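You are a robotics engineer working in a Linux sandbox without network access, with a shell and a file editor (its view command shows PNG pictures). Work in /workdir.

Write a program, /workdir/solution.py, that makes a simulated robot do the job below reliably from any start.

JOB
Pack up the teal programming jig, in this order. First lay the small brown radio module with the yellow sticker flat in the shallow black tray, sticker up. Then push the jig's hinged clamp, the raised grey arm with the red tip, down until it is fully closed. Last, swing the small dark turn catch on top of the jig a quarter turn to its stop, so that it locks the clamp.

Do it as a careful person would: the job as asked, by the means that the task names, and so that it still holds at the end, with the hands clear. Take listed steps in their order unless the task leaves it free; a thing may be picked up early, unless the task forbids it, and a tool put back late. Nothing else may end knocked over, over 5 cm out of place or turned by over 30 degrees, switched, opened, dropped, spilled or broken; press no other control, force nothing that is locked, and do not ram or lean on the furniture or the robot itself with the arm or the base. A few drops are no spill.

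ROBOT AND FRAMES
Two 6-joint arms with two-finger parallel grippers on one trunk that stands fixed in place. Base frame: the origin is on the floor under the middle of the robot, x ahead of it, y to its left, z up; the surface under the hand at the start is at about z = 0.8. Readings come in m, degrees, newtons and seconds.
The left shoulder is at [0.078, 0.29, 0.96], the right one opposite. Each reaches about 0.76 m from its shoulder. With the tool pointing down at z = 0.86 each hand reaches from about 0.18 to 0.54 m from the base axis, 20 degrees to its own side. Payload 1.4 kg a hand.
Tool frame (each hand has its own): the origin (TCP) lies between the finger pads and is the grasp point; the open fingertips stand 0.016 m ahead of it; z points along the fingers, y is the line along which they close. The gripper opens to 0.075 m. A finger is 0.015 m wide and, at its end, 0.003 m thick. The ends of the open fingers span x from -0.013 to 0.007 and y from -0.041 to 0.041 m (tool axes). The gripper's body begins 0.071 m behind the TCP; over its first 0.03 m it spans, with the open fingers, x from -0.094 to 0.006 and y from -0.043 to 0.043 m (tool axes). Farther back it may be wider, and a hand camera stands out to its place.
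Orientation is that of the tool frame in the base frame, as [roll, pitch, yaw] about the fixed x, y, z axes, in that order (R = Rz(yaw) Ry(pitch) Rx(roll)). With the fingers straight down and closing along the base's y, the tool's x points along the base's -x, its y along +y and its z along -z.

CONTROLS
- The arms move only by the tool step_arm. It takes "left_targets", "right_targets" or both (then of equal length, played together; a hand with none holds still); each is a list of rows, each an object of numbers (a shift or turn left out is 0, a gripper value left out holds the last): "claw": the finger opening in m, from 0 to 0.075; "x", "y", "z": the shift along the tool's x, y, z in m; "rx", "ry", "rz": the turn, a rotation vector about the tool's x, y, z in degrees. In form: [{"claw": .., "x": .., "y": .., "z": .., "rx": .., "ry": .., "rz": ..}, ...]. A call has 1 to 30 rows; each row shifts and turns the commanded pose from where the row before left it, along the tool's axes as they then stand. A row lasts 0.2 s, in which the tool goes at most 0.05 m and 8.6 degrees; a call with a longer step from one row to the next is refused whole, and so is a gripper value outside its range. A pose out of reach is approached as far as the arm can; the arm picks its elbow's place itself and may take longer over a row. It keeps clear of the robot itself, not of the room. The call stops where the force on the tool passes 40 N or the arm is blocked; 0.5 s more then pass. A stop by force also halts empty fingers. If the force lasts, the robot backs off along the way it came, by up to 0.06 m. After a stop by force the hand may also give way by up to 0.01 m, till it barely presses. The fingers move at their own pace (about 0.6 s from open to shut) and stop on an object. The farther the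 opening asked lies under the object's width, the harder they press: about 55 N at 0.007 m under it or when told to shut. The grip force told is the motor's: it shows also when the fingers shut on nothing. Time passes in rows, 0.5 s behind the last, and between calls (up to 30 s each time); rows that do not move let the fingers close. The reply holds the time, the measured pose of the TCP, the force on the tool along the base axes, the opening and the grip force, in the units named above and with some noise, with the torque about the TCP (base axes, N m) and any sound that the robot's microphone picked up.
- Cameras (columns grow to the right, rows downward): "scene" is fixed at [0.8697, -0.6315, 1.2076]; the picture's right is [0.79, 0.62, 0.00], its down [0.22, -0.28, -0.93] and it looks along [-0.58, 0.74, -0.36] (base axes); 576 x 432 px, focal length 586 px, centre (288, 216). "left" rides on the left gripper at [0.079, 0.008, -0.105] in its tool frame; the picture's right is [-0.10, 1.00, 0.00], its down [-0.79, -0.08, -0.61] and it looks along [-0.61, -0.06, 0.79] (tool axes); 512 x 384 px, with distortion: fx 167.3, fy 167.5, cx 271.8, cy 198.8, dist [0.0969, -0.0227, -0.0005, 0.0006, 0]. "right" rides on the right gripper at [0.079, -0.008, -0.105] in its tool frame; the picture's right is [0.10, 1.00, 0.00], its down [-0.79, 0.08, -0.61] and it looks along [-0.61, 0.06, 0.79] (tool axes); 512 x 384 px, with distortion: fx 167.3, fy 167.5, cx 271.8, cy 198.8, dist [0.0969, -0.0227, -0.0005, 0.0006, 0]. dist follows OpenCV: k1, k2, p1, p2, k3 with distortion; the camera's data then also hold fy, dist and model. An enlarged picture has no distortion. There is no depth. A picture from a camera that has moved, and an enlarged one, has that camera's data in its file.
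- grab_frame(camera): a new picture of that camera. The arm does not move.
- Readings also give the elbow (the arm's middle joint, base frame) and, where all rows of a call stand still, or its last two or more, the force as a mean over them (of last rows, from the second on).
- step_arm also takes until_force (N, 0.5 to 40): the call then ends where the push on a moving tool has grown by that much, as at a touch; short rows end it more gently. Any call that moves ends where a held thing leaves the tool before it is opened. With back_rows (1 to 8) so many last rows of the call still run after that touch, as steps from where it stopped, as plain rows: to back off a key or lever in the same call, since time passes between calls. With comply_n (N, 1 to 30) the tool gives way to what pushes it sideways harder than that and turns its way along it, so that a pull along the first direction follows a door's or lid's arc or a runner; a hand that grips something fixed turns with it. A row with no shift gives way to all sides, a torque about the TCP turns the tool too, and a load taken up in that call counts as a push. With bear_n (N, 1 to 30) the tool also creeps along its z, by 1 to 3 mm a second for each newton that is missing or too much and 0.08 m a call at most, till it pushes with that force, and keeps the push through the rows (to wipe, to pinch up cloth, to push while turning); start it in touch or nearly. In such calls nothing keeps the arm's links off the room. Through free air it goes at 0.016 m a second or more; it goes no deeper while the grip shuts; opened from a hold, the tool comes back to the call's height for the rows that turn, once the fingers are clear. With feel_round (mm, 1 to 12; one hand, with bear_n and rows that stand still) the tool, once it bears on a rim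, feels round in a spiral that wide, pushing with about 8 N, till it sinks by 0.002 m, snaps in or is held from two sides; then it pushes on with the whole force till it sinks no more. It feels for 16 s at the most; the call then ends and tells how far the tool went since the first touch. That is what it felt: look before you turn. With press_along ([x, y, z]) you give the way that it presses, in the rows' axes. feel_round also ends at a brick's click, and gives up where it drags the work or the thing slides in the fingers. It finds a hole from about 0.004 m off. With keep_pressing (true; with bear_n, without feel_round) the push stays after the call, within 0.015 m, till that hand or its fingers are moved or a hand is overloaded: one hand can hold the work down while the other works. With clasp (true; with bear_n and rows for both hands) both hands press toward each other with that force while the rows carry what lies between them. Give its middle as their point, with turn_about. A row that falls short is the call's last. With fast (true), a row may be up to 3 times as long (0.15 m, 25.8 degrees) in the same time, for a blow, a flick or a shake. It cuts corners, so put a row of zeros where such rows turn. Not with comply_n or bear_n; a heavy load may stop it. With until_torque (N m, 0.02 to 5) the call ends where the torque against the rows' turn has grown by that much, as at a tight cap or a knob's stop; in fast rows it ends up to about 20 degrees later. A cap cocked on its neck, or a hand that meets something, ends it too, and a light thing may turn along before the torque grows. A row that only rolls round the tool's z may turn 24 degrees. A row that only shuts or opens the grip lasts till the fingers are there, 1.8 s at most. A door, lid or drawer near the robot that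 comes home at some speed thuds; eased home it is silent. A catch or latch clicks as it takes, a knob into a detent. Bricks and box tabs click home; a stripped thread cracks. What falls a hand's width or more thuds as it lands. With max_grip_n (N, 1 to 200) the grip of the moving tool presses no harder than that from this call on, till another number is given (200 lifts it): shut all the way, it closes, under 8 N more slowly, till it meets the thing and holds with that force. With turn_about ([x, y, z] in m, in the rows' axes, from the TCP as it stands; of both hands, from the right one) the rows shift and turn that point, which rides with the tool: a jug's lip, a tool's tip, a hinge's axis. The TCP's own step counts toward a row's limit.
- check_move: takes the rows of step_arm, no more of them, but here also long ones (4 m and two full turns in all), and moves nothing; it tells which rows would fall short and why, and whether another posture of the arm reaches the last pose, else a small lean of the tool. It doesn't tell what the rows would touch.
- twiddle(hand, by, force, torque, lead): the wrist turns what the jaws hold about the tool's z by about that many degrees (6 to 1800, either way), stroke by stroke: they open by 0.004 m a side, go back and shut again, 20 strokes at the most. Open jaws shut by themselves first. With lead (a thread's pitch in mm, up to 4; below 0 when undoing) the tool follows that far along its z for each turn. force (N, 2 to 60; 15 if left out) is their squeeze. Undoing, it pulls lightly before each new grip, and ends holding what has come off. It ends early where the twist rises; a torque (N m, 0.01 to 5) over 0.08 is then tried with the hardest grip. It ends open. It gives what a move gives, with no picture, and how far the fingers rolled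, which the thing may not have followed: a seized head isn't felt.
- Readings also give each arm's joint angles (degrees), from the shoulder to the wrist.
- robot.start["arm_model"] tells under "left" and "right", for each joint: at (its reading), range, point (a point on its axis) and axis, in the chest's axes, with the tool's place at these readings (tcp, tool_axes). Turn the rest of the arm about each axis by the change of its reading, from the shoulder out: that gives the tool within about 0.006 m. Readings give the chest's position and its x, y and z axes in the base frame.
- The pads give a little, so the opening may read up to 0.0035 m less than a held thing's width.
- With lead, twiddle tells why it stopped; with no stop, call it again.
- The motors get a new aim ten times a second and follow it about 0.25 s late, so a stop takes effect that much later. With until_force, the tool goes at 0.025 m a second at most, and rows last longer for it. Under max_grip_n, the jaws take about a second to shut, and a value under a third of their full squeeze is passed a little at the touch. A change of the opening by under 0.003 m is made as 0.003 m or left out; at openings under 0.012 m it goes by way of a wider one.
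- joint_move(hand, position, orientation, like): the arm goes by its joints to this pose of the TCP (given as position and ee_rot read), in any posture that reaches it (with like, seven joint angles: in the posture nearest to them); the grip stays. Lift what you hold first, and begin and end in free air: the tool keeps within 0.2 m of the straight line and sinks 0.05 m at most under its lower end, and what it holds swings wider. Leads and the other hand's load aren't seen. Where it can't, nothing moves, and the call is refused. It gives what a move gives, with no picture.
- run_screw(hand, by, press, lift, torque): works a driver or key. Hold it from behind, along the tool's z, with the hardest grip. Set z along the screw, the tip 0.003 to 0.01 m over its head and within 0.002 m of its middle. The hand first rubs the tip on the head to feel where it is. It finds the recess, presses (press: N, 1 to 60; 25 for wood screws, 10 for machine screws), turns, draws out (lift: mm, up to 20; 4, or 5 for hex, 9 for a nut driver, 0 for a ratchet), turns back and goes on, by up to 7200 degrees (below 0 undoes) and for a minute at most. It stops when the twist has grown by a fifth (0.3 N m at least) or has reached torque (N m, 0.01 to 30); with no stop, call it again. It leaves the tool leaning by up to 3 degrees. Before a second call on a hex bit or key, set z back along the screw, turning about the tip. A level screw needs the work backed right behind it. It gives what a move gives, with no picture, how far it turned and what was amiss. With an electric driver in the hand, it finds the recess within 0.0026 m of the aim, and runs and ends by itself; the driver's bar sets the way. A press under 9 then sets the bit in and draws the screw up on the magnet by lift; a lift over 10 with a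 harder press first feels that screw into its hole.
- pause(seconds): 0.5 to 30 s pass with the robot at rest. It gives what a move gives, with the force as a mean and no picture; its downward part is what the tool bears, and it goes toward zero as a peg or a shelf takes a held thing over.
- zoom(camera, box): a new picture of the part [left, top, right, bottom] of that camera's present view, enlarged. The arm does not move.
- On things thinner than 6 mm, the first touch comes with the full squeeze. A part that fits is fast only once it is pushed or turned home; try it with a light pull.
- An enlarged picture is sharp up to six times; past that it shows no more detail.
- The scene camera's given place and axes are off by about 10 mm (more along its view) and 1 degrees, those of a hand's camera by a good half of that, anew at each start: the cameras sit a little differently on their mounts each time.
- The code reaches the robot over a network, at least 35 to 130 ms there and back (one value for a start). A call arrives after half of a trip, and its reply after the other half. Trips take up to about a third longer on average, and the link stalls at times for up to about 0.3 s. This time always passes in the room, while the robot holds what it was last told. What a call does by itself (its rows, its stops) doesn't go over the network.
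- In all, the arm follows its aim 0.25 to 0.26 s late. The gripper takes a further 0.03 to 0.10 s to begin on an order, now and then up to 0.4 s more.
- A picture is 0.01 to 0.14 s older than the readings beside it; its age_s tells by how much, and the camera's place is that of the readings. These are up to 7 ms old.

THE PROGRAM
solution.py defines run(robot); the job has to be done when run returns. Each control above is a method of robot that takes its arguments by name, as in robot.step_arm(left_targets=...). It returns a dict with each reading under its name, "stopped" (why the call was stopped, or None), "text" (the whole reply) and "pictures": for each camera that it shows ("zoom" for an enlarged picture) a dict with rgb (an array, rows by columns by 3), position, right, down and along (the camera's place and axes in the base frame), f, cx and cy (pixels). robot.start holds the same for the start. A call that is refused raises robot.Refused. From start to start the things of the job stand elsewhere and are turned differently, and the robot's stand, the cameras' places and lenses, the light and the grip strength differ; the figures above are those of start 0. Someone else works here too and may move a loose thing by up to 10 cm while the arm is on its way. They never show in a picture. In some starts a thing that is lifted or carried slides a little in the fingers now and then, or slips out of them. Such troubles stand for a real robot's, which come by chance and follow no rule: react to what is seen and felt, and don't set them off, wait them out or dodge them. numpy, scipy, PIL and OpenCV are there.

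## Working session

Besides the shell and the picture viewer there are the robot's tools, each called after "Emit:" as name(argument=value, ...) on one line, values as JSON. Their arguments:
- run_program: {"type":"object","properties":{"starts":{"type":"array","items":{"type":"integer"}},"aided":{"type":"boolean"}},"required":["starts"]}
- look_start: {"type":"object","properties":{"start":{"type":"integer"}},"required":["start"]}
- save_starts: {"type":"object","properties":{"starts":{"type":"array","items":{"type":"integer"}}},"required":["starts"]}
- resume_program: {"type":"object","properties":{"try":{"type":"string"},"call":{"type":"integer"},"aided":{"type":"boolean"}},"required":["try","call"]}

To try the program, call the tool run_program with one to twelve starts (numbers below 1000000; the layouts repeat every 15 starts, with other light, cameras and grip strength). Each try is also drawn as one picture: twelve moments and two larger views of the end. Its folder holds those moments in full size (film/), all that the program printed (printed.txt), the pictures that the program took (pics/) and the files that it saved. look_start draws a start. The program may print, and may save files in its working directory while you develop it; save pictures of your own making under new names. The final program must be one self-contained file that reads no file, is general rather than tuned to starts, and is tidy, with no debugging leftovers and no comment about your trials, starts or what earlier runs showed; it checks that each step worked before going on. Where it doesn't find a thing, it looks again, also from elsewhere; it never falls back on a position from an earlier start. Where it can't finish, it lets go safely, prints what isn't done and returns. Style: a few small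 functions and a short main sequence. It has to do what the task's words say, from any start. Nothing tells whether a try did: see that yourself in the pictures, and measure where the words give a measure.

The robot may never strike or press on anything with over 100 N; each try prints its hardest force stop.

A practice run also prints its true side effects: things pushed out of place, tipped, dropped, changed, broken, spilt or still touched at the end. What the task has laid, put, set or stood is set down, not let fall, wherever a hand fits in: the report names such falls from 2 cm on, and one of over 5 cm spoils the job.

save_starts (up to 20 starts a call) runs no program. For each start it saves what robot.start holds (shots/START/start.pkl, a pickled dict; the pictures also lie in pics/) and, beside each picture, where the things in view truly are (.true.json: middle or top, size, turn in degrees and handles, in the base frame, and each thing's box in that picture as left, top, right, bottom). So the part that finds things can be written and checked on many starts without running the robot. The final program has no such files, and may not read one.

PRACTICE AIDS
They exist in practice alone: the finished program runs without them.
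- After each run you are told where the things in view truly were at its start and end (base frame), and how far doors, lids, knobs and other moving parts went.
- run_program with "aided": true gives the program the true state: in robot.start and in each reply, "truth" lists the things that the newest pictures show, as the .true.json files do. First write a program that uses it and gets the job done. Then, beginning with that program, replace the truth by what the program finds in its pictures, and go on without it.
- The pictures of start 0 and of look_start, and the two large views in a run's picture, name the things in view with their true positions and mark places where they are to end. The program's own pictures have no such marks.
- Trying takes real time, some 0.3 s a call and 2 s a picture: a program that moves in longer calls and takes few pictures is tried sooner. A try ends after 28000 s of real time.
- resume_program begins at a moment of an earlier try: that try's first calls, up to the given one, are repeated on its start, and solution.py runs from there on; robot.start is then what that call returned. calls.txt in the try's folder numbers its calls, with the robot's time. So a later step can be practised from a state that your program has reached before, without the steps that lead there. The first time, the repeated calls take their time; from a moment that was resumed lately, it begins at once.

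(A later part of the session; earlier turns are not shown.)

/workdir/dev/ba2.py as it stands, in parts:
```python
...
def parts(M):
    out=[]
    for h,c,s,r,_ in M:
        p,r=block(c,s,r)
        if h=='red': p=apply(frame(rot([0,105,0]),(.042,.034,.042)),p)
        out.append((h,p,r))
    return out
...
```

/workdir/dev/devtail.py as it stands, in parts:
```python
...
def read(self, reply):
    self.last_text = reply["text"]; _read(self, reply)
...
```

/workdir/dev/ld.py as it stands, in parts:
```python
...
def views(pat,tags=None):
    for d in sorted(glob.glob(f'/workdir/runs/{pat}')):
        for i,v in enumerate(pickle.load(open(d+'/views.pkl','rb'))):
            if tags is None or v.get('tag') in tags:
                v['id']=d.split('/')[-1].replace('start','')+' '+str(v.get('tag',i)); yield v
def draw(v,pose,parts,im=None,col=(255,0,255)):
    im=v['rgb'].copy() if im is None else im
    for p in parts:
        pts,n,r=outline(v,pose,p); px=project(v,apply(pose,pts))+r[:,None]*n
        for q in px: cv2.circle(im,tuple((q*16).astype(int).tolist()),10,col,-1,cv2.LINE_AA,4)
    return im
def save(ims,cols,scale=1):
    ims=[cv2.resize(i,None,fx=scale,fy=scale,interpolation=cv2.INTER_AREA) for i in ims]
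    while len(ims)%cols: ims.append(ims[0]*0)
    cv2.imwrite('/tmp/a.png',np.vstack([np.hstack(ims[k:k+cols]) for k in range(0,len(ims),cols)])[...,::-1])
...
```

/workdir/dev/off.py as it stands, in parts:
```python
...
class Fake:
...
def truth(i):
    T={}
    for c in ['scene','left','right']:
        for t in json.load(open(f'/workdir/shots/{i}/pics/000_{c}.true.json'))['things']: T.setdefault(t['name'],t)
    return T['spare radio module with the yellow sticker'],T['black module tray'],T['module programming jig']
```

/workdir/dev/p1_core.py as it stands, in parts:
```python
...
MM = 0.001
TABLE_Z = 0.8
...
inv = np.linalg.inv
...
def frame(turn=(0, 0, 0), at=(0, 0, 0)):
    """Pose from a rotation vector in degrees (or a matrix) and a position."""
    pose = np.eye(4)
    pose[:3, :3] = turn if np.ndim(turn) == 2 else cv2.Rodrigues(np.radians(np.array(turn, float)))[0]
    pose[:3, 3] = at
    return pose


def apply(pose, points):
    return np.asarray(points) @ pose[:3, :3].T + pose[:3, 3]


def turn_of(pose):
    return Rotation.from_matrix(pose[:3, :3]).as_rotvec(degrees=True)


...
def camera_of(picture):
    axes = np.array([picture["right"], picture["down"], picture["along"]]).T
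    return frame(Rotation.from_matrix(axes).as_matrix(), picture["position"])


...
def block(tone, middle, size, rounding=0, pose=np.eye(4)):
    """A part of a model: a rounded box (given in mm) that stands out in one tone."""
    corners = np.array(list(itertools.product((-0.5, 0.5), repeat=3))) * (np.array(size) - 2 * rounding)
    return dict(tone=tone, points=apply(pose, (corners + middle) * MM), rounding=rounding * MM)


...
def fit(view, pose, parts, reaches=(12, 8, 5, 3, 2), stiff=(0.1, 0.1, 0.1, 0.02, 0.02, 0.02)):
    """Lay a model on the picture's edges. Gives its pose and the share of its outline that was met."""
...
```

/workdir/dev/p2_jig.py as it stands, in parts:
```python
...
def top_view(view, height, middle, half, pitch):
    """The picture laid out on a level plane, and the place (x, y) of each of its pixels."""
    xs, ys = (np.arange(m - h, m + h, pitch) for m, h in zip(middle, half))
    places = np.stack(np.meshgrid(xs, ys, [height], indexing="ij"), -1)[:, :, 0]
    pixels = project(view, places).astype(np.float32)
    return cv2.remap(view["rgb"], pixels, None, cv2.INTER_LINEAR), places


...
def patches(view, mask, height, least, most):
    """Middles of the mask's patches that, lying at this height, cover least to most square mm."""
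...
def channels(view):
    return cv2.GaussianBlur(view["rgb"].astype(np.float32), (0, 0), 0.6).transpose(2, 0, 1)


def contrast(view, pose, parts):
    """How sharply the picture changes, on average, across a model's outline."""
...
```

View /tmp/a.png

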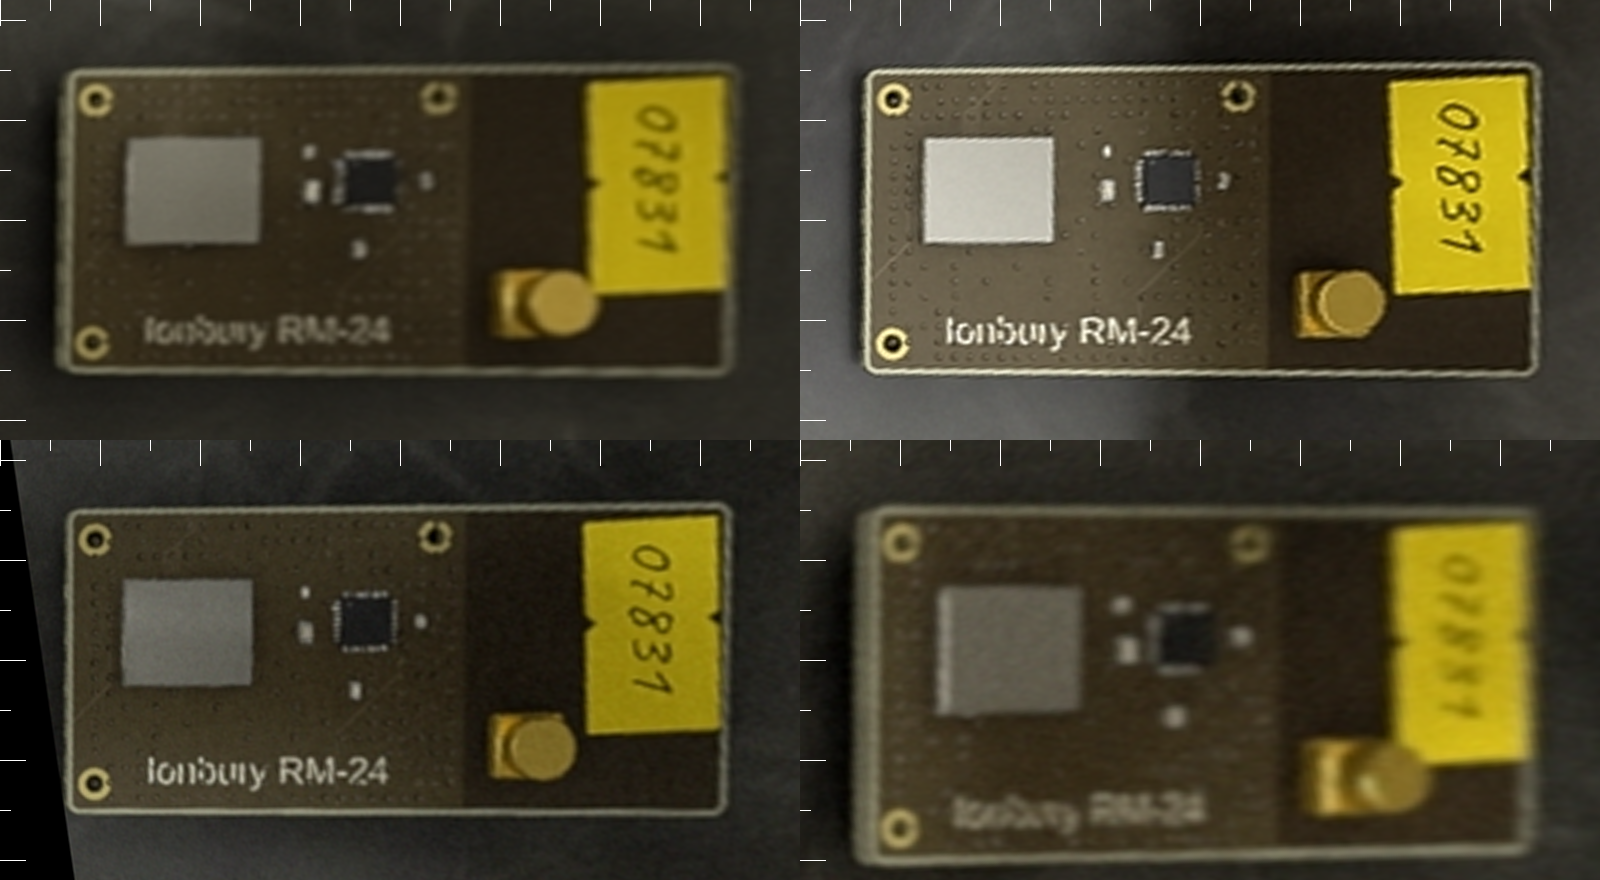

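```bash
cd /workdir/dev; cat > p3_mod.py <<'E'


# ---------------------------------------------------------------- the module and the tray
# Their frames: on the table under their middles, x along their length (the module's toward its sticker).

BOARD, TRAY = np.array([66, 31]), np.array([150, 100])
STICKER = np.array([25.5, 3.5, 5])
MODULE = [block("yellow", STICKER, (13.6, 21.4, 0)), block("light", (0, 0, 4.2), (*BOARD, 1.6)),
          block("yellow", (0, 0, 4.2), (*BOARD, 1.6)), block("light", (-21.3, 3, 6), (13, 10.5, 0))]
RIM = [block("dark", (0, 0, 4), (*TRAY, 8))]


def shrunk(view, point, pitch):
    """The picture reduced so that a pixel covers at least pitch metres around a point."""
    factor = min(1, apply(inv(view["camera"]), point)[2] / view["f"] / pitch)
    rgb = cv2.resize(view["rgb"], None, fx=factor, fy=factor, interpolation=cv2.INTER_AREA)
    return dict(rgb=rgb, camera=view["camera"], **{key: view[key] * factor for key in ("f", "cx", "cy")})


def find_module(view):
    """The pose of a board with a yellow sticker, or None."""
    r, g, b = channels(view)
    eye, guesses = view["camera"][:3, 3], []
    for spot in patches(view, (g > 0.83 * r) & (r > 0.85 * g) & (g - b > 0.35 * r) & (g > 110), TABLE_Z + 0.005, 120, 800):
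        small = shrunk(view, spot, 0.0013)
        poses = [frame((0, 0, yaw), eye + (spot - eye) * scale) @ frame(at=-STICKER * MM)
                 for yaw in range(0, 360, 5) for scale in (0.86, 0.93, 1, 1.07, 1.14)]
        pose = max(poses, key=lambda pose: contrast(small, pose, MODULE))
        guesses.append(fit(small, pose, MODULE, (3, 2), LEVEL)[0])
    return guesses


LEVEL = (1, 1, 0.1, 0.02, 0.02, 0.02)


def tray_guesses(view, middle, half):
    """Poses at which thin dark lines best form a rectangle of the tray's size with a plain inside."""
    pitch, found = 0.002, []
    top, places = top_view(view, TABLE_Z + 0.004, middle, (half, half), pitch)
    grey = np.log(top.mean(2, dtype=np.float32) + 10)
    seen = cv2.erode((top.max(2) > 0).astype(np.uint8), np.ones((7, 7)))
    lines = np.minimum(cv2.morphologyEx(grey, cv2.MORPH_BLACKHAT, np.ones((7, 7))), 0.3) * seen
    length, width = TRAY * MM / pitch
    for yaw in range(0, 180, 3):
        warp = cv2.getRotationMatrix2D((len(top) / 2, len(top) / 2), -yaw, 1)
        turned = cv2.warpAffine(lines, warp, lines.shape)
        score = -4 * np.sqrt(cv2.blur(turned, (int(width * 0.7), int(length * 0.7))).clip(0))
        for axis, (apart, run) in enumerate(((length, width), (width, length))):
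            side = cv2.blur(np.sqrt(turned), (int(run * 0.8), 1)[::1 - 2 * axis])
            side = cv2.dilate(side, np.ones((5, 5)))
            score += np.roll(side, int(apart / 2), axis) + np.roll(side, -int(apart / 2), axis)
        _, best, _, at = cv2.minMaxLoc(cv2.blur(score, (3, 3)))
        column, row = cv2.invertAffineTransform(warp) @ (*at, 1)
        found.append((best, frame((0, 0, yaw), places[0, 0] + (row * pitch, column * pitch, -0.004))))
    return sorted(found, key=lambda f: -f[0])
E
cat > t6.py <<'E'
exec(open('ld.py').read()); exec(open('p3_mod.py').read())
ims=[]
for v in views('010_*',['survey1','survey2','mod90','mod35']):
    m=v['truth']['spare radio module with the yellow sticker']
    t0=time.time(); G=find_module(v); im=v['rgb'].copy(); out=[]
    for g in G:
        pose,sh=fit(v,g,MODULE,(5,3,2),LEVEL)
        out.append(f"{(pose[:3,3]*1000-np.array(m['centre'])*1000+[0,0,5]).round(0)} {turn_of(frame((0,0,-m['yaw']))@pose).round(0)} sh {sh:.2f} c {[round(float(contrast(v,pose,[p])),2) for p in MODULE]}")
        draw(v,pose,MODULE,im)
    print(v['id'],round(time.time()-t0,1),' || '.join(out)); ims.append(im)
save(ims,4,0.7)
E
python3 t6.py
```

```text
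010_12 survey1 0.9 [ 324. -343.   51.] [   0.    0. -143.] sh 0.39 c [0.7, 0.16, 0.26, 0.39] || [-2.  4. 29.] [-0. -0. -2.] sh 0.89 c [0.84, 0.79, 0.59, 0.74]
010_12 survey2 2.1 [499.  -2.  -7.] [ 0. -0.  2.] sh 0.42 c [0.17, 0.41, 0.47, 0.37] || [402. -30.  17.] [ 0. -0. 97.] sh 0.33 c [0.22, 0.43, 0.37, 0.01] || [420. 116. -21.] [ -0.  -0. 104.] sh 0.33 c [0.37, 0.45, 0.36, 0.0] || [-1. 11. 22.] [-1.  1. -1.] sh 0.93 c [0.9, 0.87, 0.57, 0.87]
010_12 mod90 0.6 [-7. 11. 11.] [-0.  1. -0.] sh 0.95 c [0.94, 0.82, 0.48, 0.91]
010_12 mod35 0.5 [-6.  9.  7.] [ 1. -1. -0.] sh 0.92 c [0.96, 0.84, 0.42, 0.91]
010_14 survey1 1.0 [ 477. -740.  -26.] [  0.   0. -39.] sh 0.39 c [0.07, 0.5, 0.45, 0.56] || [13. -1.  2.] [ 1. -0. -4.] sh 0.95 c [0.82, 0.78, 0.57, 0.81]
010_14 survey2 1.4 [540.  -7. -16.] [  0.  -0. 134.] sh 0.36 c [0.29, 0.52, 0.54, 0.43] || [ 463. -382.  -14.] [ 0. -0. -4.] sh 0.35 c [0.66, 0.05, 0.26, 0.53] || [9. 6. 6.] [ 2. -1. -4.] sh 0.90 c [0.89, 0.9, 0.6, 0.91]
010_14 mod90 0.4 [-1.  3.  7.] [ 0.  3. -3.] sh 0.90 c [0.95, 0.8, 0.56, 0.93]
010_14 mod35 0.4 [-1.  4.  6.] [ 0.  3. -3.] sh 0.90 c [0.97, 0.92, 0.52, 0.96]
010_2 survey1 0.5 [ -4. -13.  -4.] [-0.  2. -3.] sh 0.88 c [0.84, 0.67, 0.53, 0.88]
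010_2 survey2 0.7 [ 454. -356.   30.] [ 0.  0. 66.] sh 0.40 c [0.71, 0.25, 0.35, 0.12] || [413.  70. -10.] [ -0.   0. 171.] sh 0.18 c [0.22, 0.22, 0.25, 0.05]
010_2 mod90 0.4 [  0. -20.   4.] [-0.  4. -2.] sh 0.78 c [0.95, 0.71, 0.47, 0.93]
010_2 mod35 0.3 [  2. -17.   3.] [ 0.  6. -2.] sh 0.90 c [0.96, 0.91, 0.4, 0.88]
010_4 survey1 0.3 [ 1. -6. -7.] [ 1.  1. -4.] sh 0.91 c [0.84, 0.68, 0.54, 0.69]
010_4 survey2 1.2 [411.  32. -27.] [  -0.    0. -152.] sh 0.38 c [0.36, 0.55, 0.46, 0.21] || [ 337. -417.  -31.] [ 0. -0. 33.] sh 0.41 c [0.72, 0.25, 0.42, 0.24] || [-3. -5. -1.] [ 1.  2. -3.] sh 0.96 c [0.85, 0.68, 0.52, 0.82]
010_4 mod90 0.9 [313.  63. -26.] [  0.  -0. 139.] sh 0.23 c [0.23, 0.36, 0.29, 0.32] || [-12.  -4.   6.] [-0. -1. -2.] sh 0.72 c [0.77, 0.74, 0.42, 0.52]
010_4 mod35 0.0 
010_6 survey1 0.6 [ 176. -305.   49.] [  0.  -0. -98.] sh 0.39 c [0.69, 0.5, 0.11, 0.13] || [  1. -16. -25.] [ 0.  1. -3.] sh 0.78 c [0.76, 0.7, 0.57, 0.57]
010_6 survey2 0.8 [ 118. -417.  -55.] [ 0.  0. -3.] sh 0.44 c [0.44, 0.47, 0.47, 0.23] || [ -4. -16. -17.] [ 0.  2. -3.] sh 0.86 c [0.87, 0.59, 0.5, 0.7]
010_6 mod90 0.9 [138.  41.  39.] [ -1.   1. 168.] sh 0.46 c [0.16, 0.84, 0.66, 0.24] || [  2. -13. -25.] [-0.  0. -2.] sh 0.65 c [0.81, 0.79, 0.39, 0.46]
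010_6 mod35 0.5 [14.  2. 18.] [ 1.  2. -2.] sh 0.95 c [0.94, 0.86, 0.43, 0.83]
010_7 survey1 1.3 [ 299. -306.   -1.] [  0.  -0. 133.] sh 0.39 c [0.79, 0.15, 0.28, 0.13] || [  44. -327.   46.] [  -0.    0. -141.] sh 0.56 c [0.43, 0.52, 0.57, 0.33] || [-10.  -9. -13.] [ 0. -1. -0.] sh 0.95 c [0.89, 0.68, 0.56, 0.74]
010_7 survey2 3.1 [326.  72.  14.] [-0. -0. -3.] sh 0.33 c [0.35, 0.57, 0.41, 0.22] || [224.  27.  12.] [ -0.   0. 145.] sh 0.39 c [0.24, 0.23, 0.27, 0.24] || [310.  63. -45.] [-0.  0. 76.] sh 0.27 c [0.22, 0.46, 0.22, 0.32] || [ 161. -362.  -49.] [  0.   0. 119.] sh 0.52 c [0.54, 0.57, 0.6, 0.22] || [  89. -351.   10.] [ 0. -1. 55.] sh 0.37 c [0.12, 0.3, 0.47, 0.54] || [ 112. -392.   -9.] [  -0.    0. -142.] sh 0.57 c [0.17, 0.69, 0.71, 0.12] || [ -8. -12.  -7.] [ 0. -1. -1.] sh 0.93 c [0.9, 0.76, 0.58, 0.79]
010_7 mod90 0.9 [292.  42.  -8.] [  0.  -0. -55.] sh 0.31 c [0.3, 0.39, 0.42, -0.04] || [ -3. -10.   4.] [-0. -5. -0.] sh 0.87 c [0.96, 0.87, 0.47, 0.82]
010_7 mod35 0.4 [-14.  54.   1.] [-2. -3.  2.] sh 0.70 c [0.97, 0.74, 0.38, 0.46]
010_9 survey1 0.8 [ 421. -560.  -47.] [  -0.    0. -100.] sh 0.47 c [0.2, 0.49, 0.41, 0.46] || [-5.  9.  7.] [-0.  1. -1.] sh 0.93 c [0.85, 0.78, 0.62, 0.75]
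010_9 survey2 0.5 [-3. 11.  2.] [-1.  1. -2.] sh 0.94 c [0.86, 0.85, 0.63, 0.86]
010_9 mod90 0.5 [-1.  2.  3.] [ 0.  3. -1.] sh 0.94 c [0.95, 0.9, 0.57, 0.93]
010_9 mod35 0.4 [-2.  2.  1.] [ 0.  2. -1.] sh 0.90 c [0.97, 0.97, 0.56, 0.94]
```

```bash
cd /workdir/dev; cat > t7.py <<'E'
exec(open('ld.py').read()); exec(open('p3_mod.py').read())
ims=[]
for v in views('010_*',['survey1','survey2','tray90','tray35']):
    m=v['truth']['black module tray']
    t0=time.time(); G=tray_guesses(v,(0.38,-0.15),0.35); im=v['rgb'].copy(); out=[]
    for s,g in G[:1]:
        sm=shrunk(v,g[:3,3],0.0012)
        pose,sh0=fit(sm,g,RIM,(8,5,3,2),LEVEL)
        pose,sh=fit(v,pose,RIM,(3,2),LEVEL)
        out.append(f"{s:.2f} g {(g[:2,3]*1000-np.array(m['centre'][:2])*1000).round(0)} {(pose[:3,3]*1000-np.array(m['centre'])*1000+[0,0,4]).round(0)} {turn_of(frame((0,0,-m['yaw']-90))@pose).round(0)} sh {sh0:.2f} {sh:.2f} c {contrast(v,pose,RIM):.2f}")
        draw(v,g,RIM,im,(0,255,0));draw(v,pose,RIM,im)
    print(v['id'],round(time.time()-t0,1),' || '.join(out)); ims.append(im)
save(ims,4,0.7)
E
python3 t7.py
```

```text
010_12 survey1 0.2 1.64 g [ 5. 18.] [ 2. 19. -2.] [  2.  -2. 179.] sh 0.98 0.98 c 0.44
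010_12 survey2 0.2 0.70 g [ 244. -349.] [ 244. -349.   -0.] [  0.  -0. 175.] sh 0.11 0.11 c 0.11
010_12 tray35 0.2 1.47 g [-7. 13.] [-2. 13. -3.] [  5.  -1. 179.] sh 0.89 0.92 c 0.72
010_12 tray90 0.2 1.63 g [-6. 18.] [-2. 17. -3.] [  5.  -1. 179.] sh 0.99 0.98 c 0.75
010_14 survey1 0.2 1.65 g [ 2. -7.] [ 3. -7. -5.] [  1.  -0. 176.] sh 0.90 0.90 c 0.51
010_14 survey2 0.2 1.65 g [-6.  2.] [-1. -0. -7.] [ -0.  -1. 176.] sh 0.73 0.76 c 0.45
010_14 tray35 0.2 1.44 g [0. 1.] [ 2.  2. -5.] [ -0.   4. 176.] sh 0.80 0.85 c 0.70
010_14 tray90 0.2 1.67 g [-1. -1.] [-0. -1. -4.] [  0.   0. 176.] sh 0.84 0.79 c 0.64
010_2 survey1 0.2 1.47 g [-19. -12.] [ -6. -28. -20.] [ 1. -0. -1.] sh 0.76 0.76 c 0.57
010_2 survey2 0.2 0.71 g [  82. -154.] [  66. -140.   13.] [-0.  0. -5.] sh 0.17 0.17 c 0.10
010_2 tray35 0.2 1.24 g [-7. -2.] [-3. -3. -5.] [ 4. -0. -3.] sh 0.90 0.88 c 0.69
010_2 tray90 0.2 1.44 g [-9. -2.] [-7. -3. -6.] [ 3. -0. -3.] sh 0.98 0.97 c 0.76
010_4 survey1 0.2 1.39 g [-13.  -6.] [ -7.  -5. -12.] [  3.  -1. 177.] sh 0.91 0.91 c 0.50
010_4 survey2 0.2 1.35 g [-12.   2.] [ -9.  -2. -13.] [  1.  -0. 177.] sh 0.78 0.83 c 0.44
010_4 tray35 0.2 1.26 g [-9. -4.] [-1. -1. -9.] [  4.  -0. 177.] sh 0.96 0.93 c 0.66
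010_4 tray90 0.2 1.43 g [-8. -4.] [ -5.  -0. -10.] [  4.  -0. 177.] sh 0.81 0.93 c 0.64
010_6 survey1 0.2 1.12 g [-33. -15.] [  2. -25. -39.] [ 0.  0. -2.] sh 0.73 0.73 c 0.33
010_6 survey2 0.2 1.38 g [-25. -13.] [-10. -24. -24.] [ 1.  1. -1.] sh 0.71 0.71 c 0.36
010_6 tray35 0.1 0.78 g [103. -64.] [ 80. -62.   5.] [ -0.   1. 170.] sh 0.27 0.24 c 0.22
010_6 tray90 0.2 0.76 g [-18.  -8.] [ -5.  -2. -16.] [  4.  -1. 178.] sh 0.81 0.81 c 0.59
010_7 survey1 0.2 1.42 g [-14.  -5.] [ -6. -14. -19.] [ 1. -0.  1.] sh 0.71 0.71 c 0.44
010_7 survey2 0.2 0.97 g [-7. -9.] [ -8. -13.  -3.] [ 2. -2.  0.] sh 0.59 0.58 c 0.41
010_7 tray35 0.2 1.16 g [-6. -3.] [  0.  -1. -10.] [ 2. -1. -0.] sh 0.78 0.85 c 0.62
010_7 tray90 0.2 1.35 g [-7. -2.] [ -3.  -1. -12.] [ 2. -0. -0.] sh 0.88 0.96 c 0.69
010_9 survey1 0.2 1.54 g [-6. 14.] [  2.   8. -11.] [  -2.    2. -180.] sh 0.97 0.97 c 0.63
010_9 survey2 0.1 0.65 g [ 190. -183.] [ 190. -183.    0.] [  0.   0. 154.] sh 0.00 0.00 c 0.02
010_9 tray35 0.2 1.30 g [-4. -2.] [ 2. -2. -6.] [  0.  -2. 180.] sh 0.90 0.90 c 0.70
010_9 tray90 0.2 1.53 g [ 2. -0.] [ 4. -2. -7.] [ -0.  -3. 180.] sh 0.98 0.97 c 0.72
```

Emit:
save_starts(starts=[15,16,17,18,19,20,21,22,23,24,25,26,27,28,29,30,31,32,33,34])

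```text
shots/15: start.pkl, pics/000_scene.true.json, pics/000_right.true.json, pics/000_left.true.json
shots/16: start.pkl, pics/000_scene.true.json, pics/000_right.true.json, pics/000_left.true.json
shots/17: start.pkl, pics/000_scene.true.json, pics/000_right.true.json, pics/000_left.true.json
shots/18: start.pkl, pics/000_scene.true.json, pics/000_right.true.json, pics/000_left.true.json
shots/19: start.pkl, pics/000_scene.true.json, pics/000_right.true.json, pics/000_left.true.json
shots/20: start.pkl, pics/000_scene.true.json, pics/000_right.true.json, pics/000_left.true.json
shots/21: start.pkl, pics/000_scene.true.json, pics/000_right.true.json, pics/000_left.true.json
shots/22: start.pkl, pics/000_scene.true.json, pics/000_right.true.json, pics/000_left.true.json
shots/23: start.pkl, pics/000_scene.true.json, pics/000_right.true.json, pics/000_left.true.json
shots/24: start.pkl, pics/000_scene.true.json, pics/000_right.true.json, pics/000_left.true.json
shots/25: start.pkl, pics/000_scene.true.json, pics/000_right.true.json, pics/000_left.true.json
shots/26: start.pkl, pics/000_scene.true.json, pics/000_right.true.json, pics/000_left.true.json
shots/27: start.pkl, pics/000_scene.true.json, pics/000_right.true.json, pics/000_left.true.json
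shots/28: start.pkl, pics/000_scene.true.json, pics/000_right.true.json, pics/000_left.true.json
shots/29: start.pkl, pics/000_scene.true.json, pics/000_right.true.json, pics/000_left.true.json
shots/30: start.pkl, pics/000_scene.true.json, pics/000_right.true.json, pics/000_left.true.json
shots/31: start.pkl, pics/000_scene.true.json, pics/000_right.true.json, pics/000_left.true.json
shots/32: start.pkl, pics/000_scene.true.json, pics/000_right.true.json, pics/000_left.true.json
shots/33: start.pkl, pics/000_scene.true.json, pics/000_right.true.json, pics/000_left.true.json
shots/34: start.pkl, pics/000_scene.true.json, pics/000_right.true.json, pics/000_left.true.json
```

```bash
cd /workdir/dev; cat > p3_mod.py <<'E'


# ---------------------------------------------------------------- the module and the tray
# Their frames: on the table under their middles, x along their length (the module's toward its sticker).

BOARD, TRAY = np.array([66, 31]), np.array([150, 100])
STICKER = np.array([25.5, 3.5, 5])
MODULE = [block("yellow", STICKER, (13.6, 21.4, 0)), block("light", (0, 0, 4.2), (*BOARD, 1.6)),
          block("yellow", (0, 0, 4.2), (*BOARD, 1.6)), block("light", (-21.3, 3, 6), (13, 10.5, 0))]
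RIM = [block("dark", (0, 0, 4), (*TRAY, 8))]
LEVEL = (1, 1, 0.1, 0.02, 0.02, 0.02)


def shrunk(view, point, pitch):
    """The picture reduced so that a pixel covers at least pitch metres around a point."""
    factor = np.clip(apply(inv(view["camera"]), point)[2] / view["f"] / pitch, 0.1, 1)
    rgb = cv2.resize(view["rgb"], None, fx=factor, fy=factor, interpolation=cv2.INTER_AREA)
    return dict(rgb=rgb, camera=view["camera"], **{key: view[key] * factor for key in ("f", "cx", "cy")})


def best_match(view, guesses, parts, reaches, least):
    """The best fit of a model from these rough poses, or None if none is convincing."""
    best = None
    for guess in guesses:
        pose = fit(shrunk(view, guess[:3, 3], 0.001), guess, parts, reaches, LEVEL)[0]
        pose, share = fit(view, pose, parts, (3, 2), LEVEL)
        score = share * contrast(view, pose, parts[:1])
        SCORES.append((score, share, pose))
        if score > least and pose[2, 2] > 0.9:
            best, least = pose, score
    return best


def find_module(view, near=None):
    """The pose of the board with the yellow sticker, or None."""
    r, g, b = channels(view)
    yellow = (g - b > 0.75 * (r - b)) & (r - b > 0.75 * (g - b)) & (g - b > 0.3 * g) & (g > 110)
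    eye, guesses = view["camera"][:3, 3], []
    for spot in patches(view, yellow, TABLE_Z + STICKER[2] * MM, 120, 800):
        def placed(yaw, scale):
            return frame((0, 0, yaw), eye + (spot - eye) * scale) @ frame(at=-STICKER * MM)

        small = shrunk(view, spot, 0.0015)
        yaw, scale = max(itertools.product(range(0, 360, 5), (0.9, 1, 1.1)),
                         key=lambda guess: contrast(small, placed(*guess), MODULE))
        guesses += [placed(yaw, scale + more) for more in (-0.1, -0.05, 0, 0.05, 0.1)]
    return best_match(view, guesses, MODULE, (3, 2), 0.42)


def find_tray(view, near=None):
    """The pose of the tray, or None: thin dark lines in a rectangle of its size with a plain inside."""
    pitch, found = 0.002, []
    top, places = top_view(view, TABLE_Z + 0.004, (0.4, -0.12), (0.4, 0.4), pitch)
    grey = np.log(top.mean(2, dtype=np.float32) + 10)
    seen = cv2.erode((top.max(2) > 0).astype(np.uint8), np.ones((7, 7)))
    lines = np.minimum(cv2.morphologyEx(grey, cv2.MORPH_BLACKHAT, np.ones((7, 7))), 0.3) * seen
    length, width = TRAY * MM / pitch
    for yaw in range(0, 180, 3):
        warp = cv2.getRotationMatrix2D((len(top) / 2, len(top) / 2), -yaw, 1)
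        turned = cv2.warpAffine(lines, warp, lines.shape)
        score = -4 * np.sqrt(cv2.blur(turned, (int(width * 0.7), int(length * 0.7))).clip(0))
        for axis, (apart, run) in enumerate(((length, width), (width, length))):
            side = cv2.dilate(cv2.blur(np.sqrt(turned), (int(run * 0.8), 1)[::1 - 2 * axis]), np.ones((5, 5)))
            score += np.roll(side, int(apart / 2), axis) + np.roll(side, -int(apart / 2), axis)
        _, best, _, at = cv2.minMaxLoc(cv2.blur(score, (3, 3)))
        column, row = cv2.invertAffineTransform(warp) @ (*at, 1)
        found.append((best, yaw, places[0, 0] + (row * pitch, column * pitch, -0.004)))
    guesses = [frame((0, 0, yaw), at) for _, yaw, at in sorted(found, key=lambda f: -f[0])[:5]]
    return best_match(view, guesses + ([] if near is None else [near]), RIM, (12, 8, 5, 3, 2), 0.2)
E
cat > t8.py <<'E'
exec(open('ld.py').read()); exec(open('p3_mod.py').read()); from off import *
import sys
def und(p):
    K=np.array([[p['f'],0,p['cx']-.5],[0,p['fy'],p['cy']-.5],[0,0,1]]); f=p['f']*1.2
    K2=np.array([[f,0,270],[0,f,240],[0,0,1]])
    return dict(rgb=cv2.undistort(p['rgb'],K,p['dist'],None,K2),camera=camera_of(p),f=f,cx=270.5,cy=240.5)
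def items():
    if sys.argv[1]=='runs':
        for v in views('010_*',['survey1','survey2','mod90','mod35','tray35','tray90']):
            yield v['id'],v,v['truth']['spare radio module with the yellow sticker'],v['truth']['black module tray']
    else:
        for i in range(35):
            s=Fake(i).start; m,t,j=truth(i)
            for c in ('left','right'): yield f'{i}{c[0]}',und(s['pictures'][c]),m,t
for name,v,m,t in items():
    line=name
    for fn,T in ((find_module,m),(find_tray,t)):
        SCORES=[]; p=fn(v)
        d=lambda q:np.linalg.norm(q[:2,3]-T['centre'][:2])
        good=max([s[:2] for s in SCORES if d(s[2])<0.05],default=(0,0)); bad=max([s[:2] for s in SCORES if d(s[2])>=0.05],default=(0,0))
        line+=f" | {'none' if p is None else 'ok' if d(p)<0.05 else 'FAR'} {good[0]:.2f} ({good[1]:.2f}) bad {bad[0]:.2f} ({bad[1]:.2f})"+('' if p is None or sys.argv[1]!='runs' else f" z {p[2,3]*1000-800:.0f}")
    print(line,flush=True)
E
(python3 t8.py runs > /tmp/o1.txt &) ; python3 t8.py shots > /tmp/o2.txt; cat /tmp/o1.txt; paste - - < /tmp/o2.txt
```

```text
010_12 survey1 | ok 0.73 (0.87) bad 0.33 (0.42) z 29 | ok 0.44 (0.98) bad 0.00 (0.00) z -3
010_12 survey2 | ok 0.83 (0.92) bad 0.19 (0.46) z 22 | none 0.02 (0.19) bad 0.14 (0.42)
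010_12 mod90 | ok 0.89 (0.95) bad 0.00 (0.00) z 11 | none 0.00 (0.00) bad 0.07 (0.40)
010_12 mod35 | ok 0.90 (0.93) bad 0.00 (0.00) z 7 | none 0.00 (0.00) bad 0.01 (0.18)
010_12 tray35 | none 0.00 (0.00) bad 0.00 (0.00) | ok 0.66 (0.92) bad 0.00 (0.00) z -3
010_12 tray90 | none 0.00 (0.00) bad 0.00 (0.00) | ok 0.74 (0.98) bad 0.00 (0.00) z -4
010_14 survey1 | ok 0.80 (0.97) bad 0.19 (0.42) z 2 | ok 0.46 (0.90) bad 0.00 (0.00) z -5
010_14 survey2 | ok 0.81 (0.91) bad 0.30 (0.42) z 6 | ok 0.36 (0.77) bad 0.00 (0.00) z -8
010_14 mod90 | ok 0.87 (0.92) bad 0.00 (0.00) z 7 | none 0.00 (0.00) bad 0.01 (0.20)
010_14 mod35 | ok 0.87 (0.89) bad 0.00 (0.00) z 6 | none 0.00 (0.00) bad 0.00 (0.03)
010_14 tray35 | none 0.00 (0.00) bad 0.06 (0.15) | ok 0.60 (0.86) bad 0.00 (0.00) z -5
010_14 tray90 | none 0.00 (0.00) bad 0.03 (0.13) | ok 0.61 (0.89) bad 0.00 (0.00) z -6
010_2 survey1 | ok 0.65 (0.80) bad 0.17 (0.39) z -9 | ok 0.44 (0.76) bad 0.00 (0.00) z -20
010_2 survey2 | none 0.00 (0.00) bad 0.34 (0.45) | ok 0.23 (0.56) bad 0.08 (0.34) z -10
010_2 mod90 | ok 0.74 (0.78) bad 0.00 (0.00) z 4 | none 0.00 (0.00) bad 0.01 (0.18)
010_2 mod35 | ok 0.87 (0.90) bad 0.00 (0.00) z 4 | none 0.00 (0.00) bad 0.00 (0.03)
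010_2 tray35 | none 0.00 (0.00) bad 0.00 (0.00) | ok 0.61 (0.88) bad 0.00 (0.00) z -5
010_2 tray90 | none 0.00 (0.00) bad 0.00 (0.00) | ok 0.74 (0.97) bad 0.00 (0.00) z -6
010_4 survey1 | ok 0.77 (0.93) bad 0.15 (0.46) z -6 | ok 0.45 (0.91) bad 0.00 (0.00) z -12
010_4 survey2 | ok 0.82 (0.96) bad 0.28 (0.47) z -1 | ok 0.36 (0.83) bad 0.00 (0.00) z -13
010_4 mod90 | ok 0.90 (0.95) bad 0.00 (0.00) z 4 | none 0.00 (0.00) bad 0.10 (0.39)
010_4 mod35 | none 0.00 (0.00) bad 0.00 (0.00) | none 0.00 (0.00) bad 0.01 (0.10)
010_4 tray35 | FAR 0.00 (0.00) bad 0.64 (0.85) z 2 | ok 0.61 (0.93) bad 0.00 (0.00) z -9
010_4 tray90 | FAR 0.00 (0.00) bad 0.69 (0.84) z 4 | ok 0.63 (0.97) bad 0.00 (0.00) z -12
010_6 survey1 | ok 0.64 (0.85) bad 0.34 (0.50) z -21 | ok 0.24 (0.73) bad 0.00 (0.00) z -39
010_6 survey2 | ok 0.76 (0.88) bad 0.14 (0.33) z -15 | ok 0.26 (0.71) bad 0.00 (0.00) z -24
010_6 mod90 | ok 0.61 (0.69) bad 0.20 (0.49) z -20 | none 0.00 (0.00) bad 0.01 (0.11)
010_6 mod35 | ok 0.90 (0.95) bad 0.00 (0.00) z 17 | none 0.00 (0.00) bad 0.12 (0.37)
010_6 tray35 | ok 0.47 (0.66) bad 0.20 (0.37) z 2 | none 0.00 (0.00) bad 0.12 (0.39)
010_6 tray90 | ok 0.54 (0.67) bad 0.18 (0.33) z -7 | ok 0.49 (0.82) bad 0.00 (0.00) z -16
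010_7 survey1 | ok 0.86 (0.97) bad 0.35 (0.42) z -14 | ok 0.31 (0.71) bad 0.00 (0.00) z -19
010_7 survey2 | ok 0.85 (0.94) bad 0.25 (0.35) z -6 | ok 0.24 (0.58) bad 0.00 (0.00) z -3
010_7 mod90 | ok 0.84 (0.88) bad 0.00 (0.00) z 4 | none 0.00 (0.00) bad 0.02 (0.26)
010_7 mod35 | FAR 0.00 (0.00) bad 0.54 (0.59) z 3 | none 0.00 (0.00) bad 0.00 (0.03)
010_7 tray35 | none 0.00 (0.00) bad 0.25 (0.54) | ok 0.53 (0.84) bad 0.00 (0.00) z -10
010_7 tray90 | none 0.00 (0.00) bad 0.20 (0.39) | ok 0.67 (0.96) bad 0.00 (0.00) z -12
010_9 survey1 | ok 0.77 (0.91) bad 0.14 (0.42) z 7 | ok 0.61 (0.97) bad 0.00 (0.00) z -11
010_9 survey2 | ok 0.81 (0.94) bad 0.00 (0.00) z 2 | none 0.13 (0.42) bad 0.10 (0.45)
010_9 mod90 | ok 0.89 (0.94) bad 0.00 (0.00) z 4 | none 0.00 (0.00) bad 0.03 (0.26)
010_9 mod35 | ok 0.88 (0.91) bad 0.00 (0.00) z 1 | none 0.00 (0.00) bad -0.00 (0.00)
010_9 tray35 | none 0.29 (0.38) bad 0.20 (0.28) | ok 0.63 (0.90) bad 0.00 (0.00) z -6
010_9 tray90 | none 0.19 (0.29) bad 0.19 (0.24) | ok 0.70 (0.97) bad 0.00 (0.00) z -7
0l | ok 0.82 (0.94) bad 0.00 (0.00) | ok 0.79 (0.97) bad 0.00 (0.00)	0r | ok 0.77 (0.89) bad 0.17 (0.39) | ok 0.29 (0.73) bad 0.00 (0.00)
1l | ok 0.81 (0.94) bad 0.28 (0.44) | ok 0.22 (0.53) bad 0.01 (0.11)	1r | ok 0.59 (0.81) bad 0.00 (0.00) | ok 0.32 (0.89) bad 0.00 (0.00)
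2l | ok 0.76 (0.93) bad 0.41 (0.57) | ok 0.56 (0.86) bad 0.00 (0.00)	2r | ok 0.68 (0.88) bad 0.00 (0.00) | ok 0.24 (0.65) bad 0.00 (0.06)
3l | ok 0.74 (0.89) bad 0.34 (0.54) | ok 0.62 (1.00) bad 0.00 (0.00)	3r | ok 0.75 (0.89) bad 0.36 (0.57) | ok 0.30 (0.83) bad 0.00 (0.00)
4l | ok 0.68 (0.85) bad 0.00 (0.00) | ok 0.76 (0.98) bad 0.00 (0.00)	4r | none 0.00 (0.00) bad 0.00 (0.00) | ok 0.32 (0.89) bad 0.00 (0.00)
5l | ok 0.58 (0.71) bad 0.40 (0.61) | ok 0.26 (0.53) bad 0.00 (0.00)	5r | ok 0.66 (0.88) bad 0.00 (0.00) | ok 0.37 (0.86) bad 0.00 (0.00)
6l | ok 0.57 (0.76) bad 0.34 (0.59) | ok 0.38 (0.80) bad 0.00 (0.00)	6r | ok 0.51 (0.75) bad 0.44 (0.62) | none 0.07 (0.46) bad 0.14 (0.57)
7l | ok 0.72 (0.87) bad 0.28 (0.58) | ok 0.74 (0.98) bad 0.00 (0.00)	7r | ok 0.74 (0.88) bad 0.39 (0.70) | none 0.15 (0.56) bad 0.00 (0.00)
8l | none 0.38 (0.61) bad 0.00 (0.00) | ok 0.58 (0.84) bad 0.00 (0.00)	8r | ok 0.73 (0.86) bad 0.18 (0.47) | ok 0.61 (0.86) bad 0.00 (0.00)
9l | ok 0.46 (0.78) bad 0.12 (0.42) | ok 0.29 (0.64) bad 0.00 (0.00)	9r | ok 0.74 (0.90) bad 0.00 (0.00) | ok 0.27 (0.82) bad 0.00 (0.00)
10l | none 0.00 (0.00) bad 0.26 (0.38) | ok 0.32 (0.68) bad 0.00 (0.00)	10r | ok 0.70 (0.81) bad 0.37 (0.47) | ok 0.40 (0.92) bad 0.00 (0.00)
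11l | ok 0.72 (0.90) bad 0.00 (0.00) | ok 0.55 (0.85) bad 0.00 (0.00)	11r | none 0.00 (0.00) bad 0.04 (0.65) | none 0.13 (0.61) bad 0.16 (0.60)
12l | ok 0.78 (0.88) bad 0.44 (0.60) | ok 0.49 (0.76) bad 0.00 (0.00)	12r | ok 0.78 (0.93) bad 0.22 (0.46) | ok 0.25 (0.79) bad 0.00 (0.00)
13l | ok 0.78 (0.93) bad 0.00 (0.00) | ok 0.34 (0.65) bad 0.08 (0.35)	13r | ok 0.73 (0.93) bad 0.00 (0.00) | ok 0.23 (0.67) bad 0.00 (0.00)
14l | ok 0.67 (0.85) bad 0.00 (0.00) | ok 0.24 (0.71) bad 0.00 (0.00)	14r | ok 0.67 (0.88) bad 0.10 (0.50) | none 0.14 (0.61) bad 0.09 (0.37)
15l | ok 0.80 (0.94) bad 0.17 (0.42) | ok 0.81 (0.98) bad 0.00 (0.00)	15r | ok 0.55 (0.70) bad 0.00 (0.00) | none 0.12 (0.63) bad 0.07 (0.40)
16l | ok 0.79 (0.95) bad 0.00 (0.00) | ok 0.26 (0.75) bad 0.00 (0.00)	16r | ok 0.58 (0.85) bad 0.00 (0.00) | ok 0.40 (0.91) bad 0.00 (0.00)
17l | ok 0.76 (0.91) bad 0.29 (0.47) | ok 0.45 (0.87) bad 0.00 (0.00)	17r | ok 0.75 (0.94) bad 0.00 (0.00) | ok 0.28 (0.69) bad 0.00 (0.00)
18l | ok 0.63 (0.80) bad 0.31 (0.50) | ok 0.54 (1.00) bad 0.00 (0.00)	18r | ok 0.68 (0.88) bad 0.19 (0.57) | ok 0.51 (0.98) bad 0.00 (0.00)
19l | ok 0.76 (0.92) bad -0.06 (0.31) | ok 0.65 (0.98) bad 0.00 (0.00)	19r | none 0.00 (0.00) bad 0.14 (0.52) | ok 0.28 (0.83) bad 0.10 (0.38)
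20l | ok 0.79 (0.91) bad 0.01 (0.55) | ok 0.21 (0.48) bad 0.00 (0.00)	20r | none 0.38 (0.48) bad 0.38 (0.48) | ok 0.36 (0.91) bad 0.00 (0.00)
21l | ok 0.45 (0.55) bad 0.40 (0.50) | ok 0.71 (1.00) bad 0.00 (0.00)	21r | ok 0.63 (0.82) bad 0.17 (0.45) | none 0.11 (0.51) bad 0.07 (0.39)
22l | ok 0.57 (0.69) bad 0.32 (0.45) | ok 0.73 (0.98) bad 0.00 (0.00)	22r | ok 0.66 (0.85) bad 0.00 (0.00) | none 0.20 (0.72) bad 0.00 (0.00)
23l | none 0.29 (0.43) bad 0.28 (0.42) | ok 0.37 (0.77) bad 0.00 (0.00)	23r | none 0.00 (0.00) bad 0.00 (0.00) | ok 0.47 (0.86) bad 0.00 (0.00)
24l | none 0.00 (0.00) bad 0.17 (0.50) | ok 0.25 (0.60) bad 0.00 (0.00)	24r | ok 0.74 (0.87) bad 0.21 (0.33) | ok 0.26 (0.80) bad 0.00 (0.00)
25l | ok 0.69 (0.79) bad 0.00 (0.00) | ok 0.31 (0.62) bad 0.00 (0.00)	25r | ok 0.79 (0.90) bad 0.01 (0.38) | ok 0.34 (0.94) bad 0.00 (0.00)
26l | ok 0.76 (0.90) bad -0.08 (0.21) | ok 0.51 (0.85) bad 0.00 (0.00)	26r | none 0.00 (0.00) bad 0.19 (0.33) | ok 0.27 (0.75) bad 0.22 (0.73)
27l | ok 0.83 (0.95) bad 0.30 (0.47) | ok 0.44 (0.78) bad 0.00 (0.00)	27r | ok 0.74 (0.88) bad 0.00 (0.00) | ok 0.30 (0.92) bad 0.00 (0.00)
28l | ok 0.72 (0.93) bad 0.00 (0.00) | ok 0.52 (0.84) bad 0.00 (0.00)	28r | ok 0.75 (0.93) bad 0.39 (0.60) | ok 0.27 (0.70) bad 0.00 (0.00)
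29l | ok 0.76 (0.90) bad 0.46 (0.83) | ok 0.69 (0.98) bad 0.00 (0.00)	29r | ok 0.74 (0.91) bad 0.00 (0.00) | ok 0.21 (0.65) bad 0.08 (0.34)
30l | ok 0.82 (0.96) bad 0.42 (0.75) | ok 0.79 (0.98) bad 0.00 (0.00)	30r | none 0.00 (0.00) bad 0.22 (0.56) | ok 0.22 (0.79) bad 0.07 (0.36)
31l | ok 0.82 (0.97) bad 0.01 (0.25) | ok 0.40 (0.69) bad 0.00 (0.00)	31r | ok 0.73 (0.89) bad 0.00 (0.00) | ok 0.29 (0.86) bad 0.00 (0.00)
32l | ok 0.68 (0.87) bad 0.13 (0.45) | ok 0.55 (0.96) bad 0.00 (0.00)	32r | ok 0.77 (0.91) bad 0.16 (0.41) | ok 0.36 (0.74) bad 0.00 (0.00)
33l | ok 0.72 (0.85) bad 0.00 (0.00) | ok 0.55 (1.00) bad 0.00 (0.00)	33r | ok 0.77 (0.89) bad 0.27 (0.50) | ok 0.38 (0.82) bad 0.00 (0.00)
34l | ok 0.80 (0.94) bad 0.28 (0.59) | ok 0.64 (0.92) bad 0.01 (0.42)	34r | none 0.00 (0.00) bad 0.17 (0.45) | ok 0.35 (0.89) bad 0.00 (0.00)
```

```bash
cd /workdir/dev; cat > t9.py <<'E'
exec(open('t8.py').read().split('def items')[0])
ims=[]
for i,c in [(29,'left'),(30,'left'),(6,'right'),(12,'left'),(2,'left'),(5,'left')]:
    v=und(Fake(i).start['pictures'][c]); m=truth(i)[0]; SCORES=[]; find_module(v)
    s,sh,p=max([s for s in SCORES if np.linalg.norm(s[2][:2,3]-m['centre'][:2])>0.05],key=lambda s:s[0])
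    print(i,c,p[:3,3],[round(float(contrast(v,p,[q])),2) for q in MODULE]); ims.append(draw(v,p,MODULE))
for v in views('010_start6',['mod90','mod35']):
    SCORES=[]; p=find_module(v); ims.append(draw(v,p,MODULE)); print(v['hand'][:3,3],v['f'],v['cx'],v['cy'],[(round(s[0],2),s[2][:3,3].round(3)) for s in SCORES])
save(ims,4,1)
E
python3 t9.py; cat ../runs/010_start6/calls.txt | cut -c1-150
```

```text
29 left [ 1.02 -0.37  0.77] [0.55, 0.52, 0.49, 0.63]
30 left [ 1.13 -0.59  0.78] [0.56, 0.56, 0.49, 0.38]
6 right [0.46 0.01 0.81] [0.72, 0.47, 0.41, 0.3]
12 left [ 0.88 -0.45  0.74] [0.73, 0.13, 0.52, 0.39]
2 left [ 0.92 -0.49  0.76] [0.72, 0.1, 0.45, 0.27]
5 left [ 0.96 -0.44  0.77] [0.66, 0.05, 0.5, 0.29]
[0.49 0.05 0.89] 350.0 250.3 342.2 [(np.float64(0.11), array([0.66, 0.07, 0.83])), (np.float64(0.11), array([0.66, 0.07, 0.83])), (np.float64(0.1), array([0.66, 0.07, 0.83])), (np.float64(0.1), array([0.66, 0.07, 0.83])), (np.float64(0.09), array([0.7 , 0.08, 0.81])), (np.float64(0.2), array([0.72, 0.1 , 0.81])), (np.float64(0.2), array([0.72, 0.1 , 0.81])), (np.float64(0.2), array([0.72, 0.1 , 0.81])), (np.float64(0.2), array([0.75, 0.1 , 0.8 ])), (np.float64(0.2), array([0.75, 0.1 , 0.8 ])), (np.float64(0.2), array([0.63, 0.1 , 0.84])), (np.float64(0.18), array([0.63, 0.1 , 0.84])), (np.float64(0.2), array([0.63, 0.1 , 0.84])), (np.float64(0.2), array([0.63, 0.1 , 0.84])), (np.float64(0.12), array([0.66, 0.1 , 0.82])), (np.float64(0.04), array([0.62, 0.06, 0.85])), (np.float64(0.03), array([0.62, 0.06, 0.85])), (np.float64(0.0), array([0.69, 0.06, 0.82])), (np.float64(0.01), array([0.68, 0.06, 0.82])), (np.float64(0.0), array([0.69, 0.06, 0.82])), (np.float64(0.02), array([0.71, 0.07, 0.8 ])), (np.float64(0.03), array([0.73, 0.07, 0.78])), (np.float64(0.04), array([0.74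, 0.07, 0.78])), (np.float64(0.02), array([0.76, 0.07, 0.77])), (np.float64(0.01), array([0.75, 0.07, 0.78])), (np.float64(0.59), array([0.47, 0.04, 0.8 ])), (np.float64(0.59), array([0.47, 0.04, 0.8 ])), (np.float64(0.59), array([0.47, 0.04, 0.8 ])), (np.float64(0.6), array([0.49, 0.04, 0.78])), (np.float64(0.61), array([0.49, 0.04, 0.78]))]
[0.49 0.06 0.85] 512.7 254.1 337.9 [(np.float64(0.63), array([0.5 , 0.06, 0.82])), (np.float64(0.9), array([0.5 , 0.06, 0.82])), (np.float64(0.9), array([0.5 , 0.06, 0.82])), (np.float64(0.59), array([0.52, 0.06, 0.81])), (np.float64(0.37), array([0.53, 0.06, 0.8 ]))]
1 6.6 s step_arm
2 9.4 s step_arm
3 9.5 s zoom
4 16.2 s step_arm
5 20.6 s step_arm
6 20.6 s zoom
7 23.9 s step_arm
8 24.0 s zoom
9 30.7 s step_arm
10 31.9 s step_arm
11 31.9 s zoom
12 35.9 s step_arm
13 42.5 s step_arm
14 43.5 s step_arm
15 43.6 s zoom
16 47.0 s step_arm
17 47.1 s zoom
18 51.6 s step_arm
19 51.7 s zoom
20 53.5 s step_arm
21 53.6 s zoom
22 54.8 s step_arm
23 61.4 s step_arm
24 63.2 s step_arm
25 64.4 s step_arm
26 64.5 s zoom
27 66.3 s step_arm
28 66.4 s zoom
```

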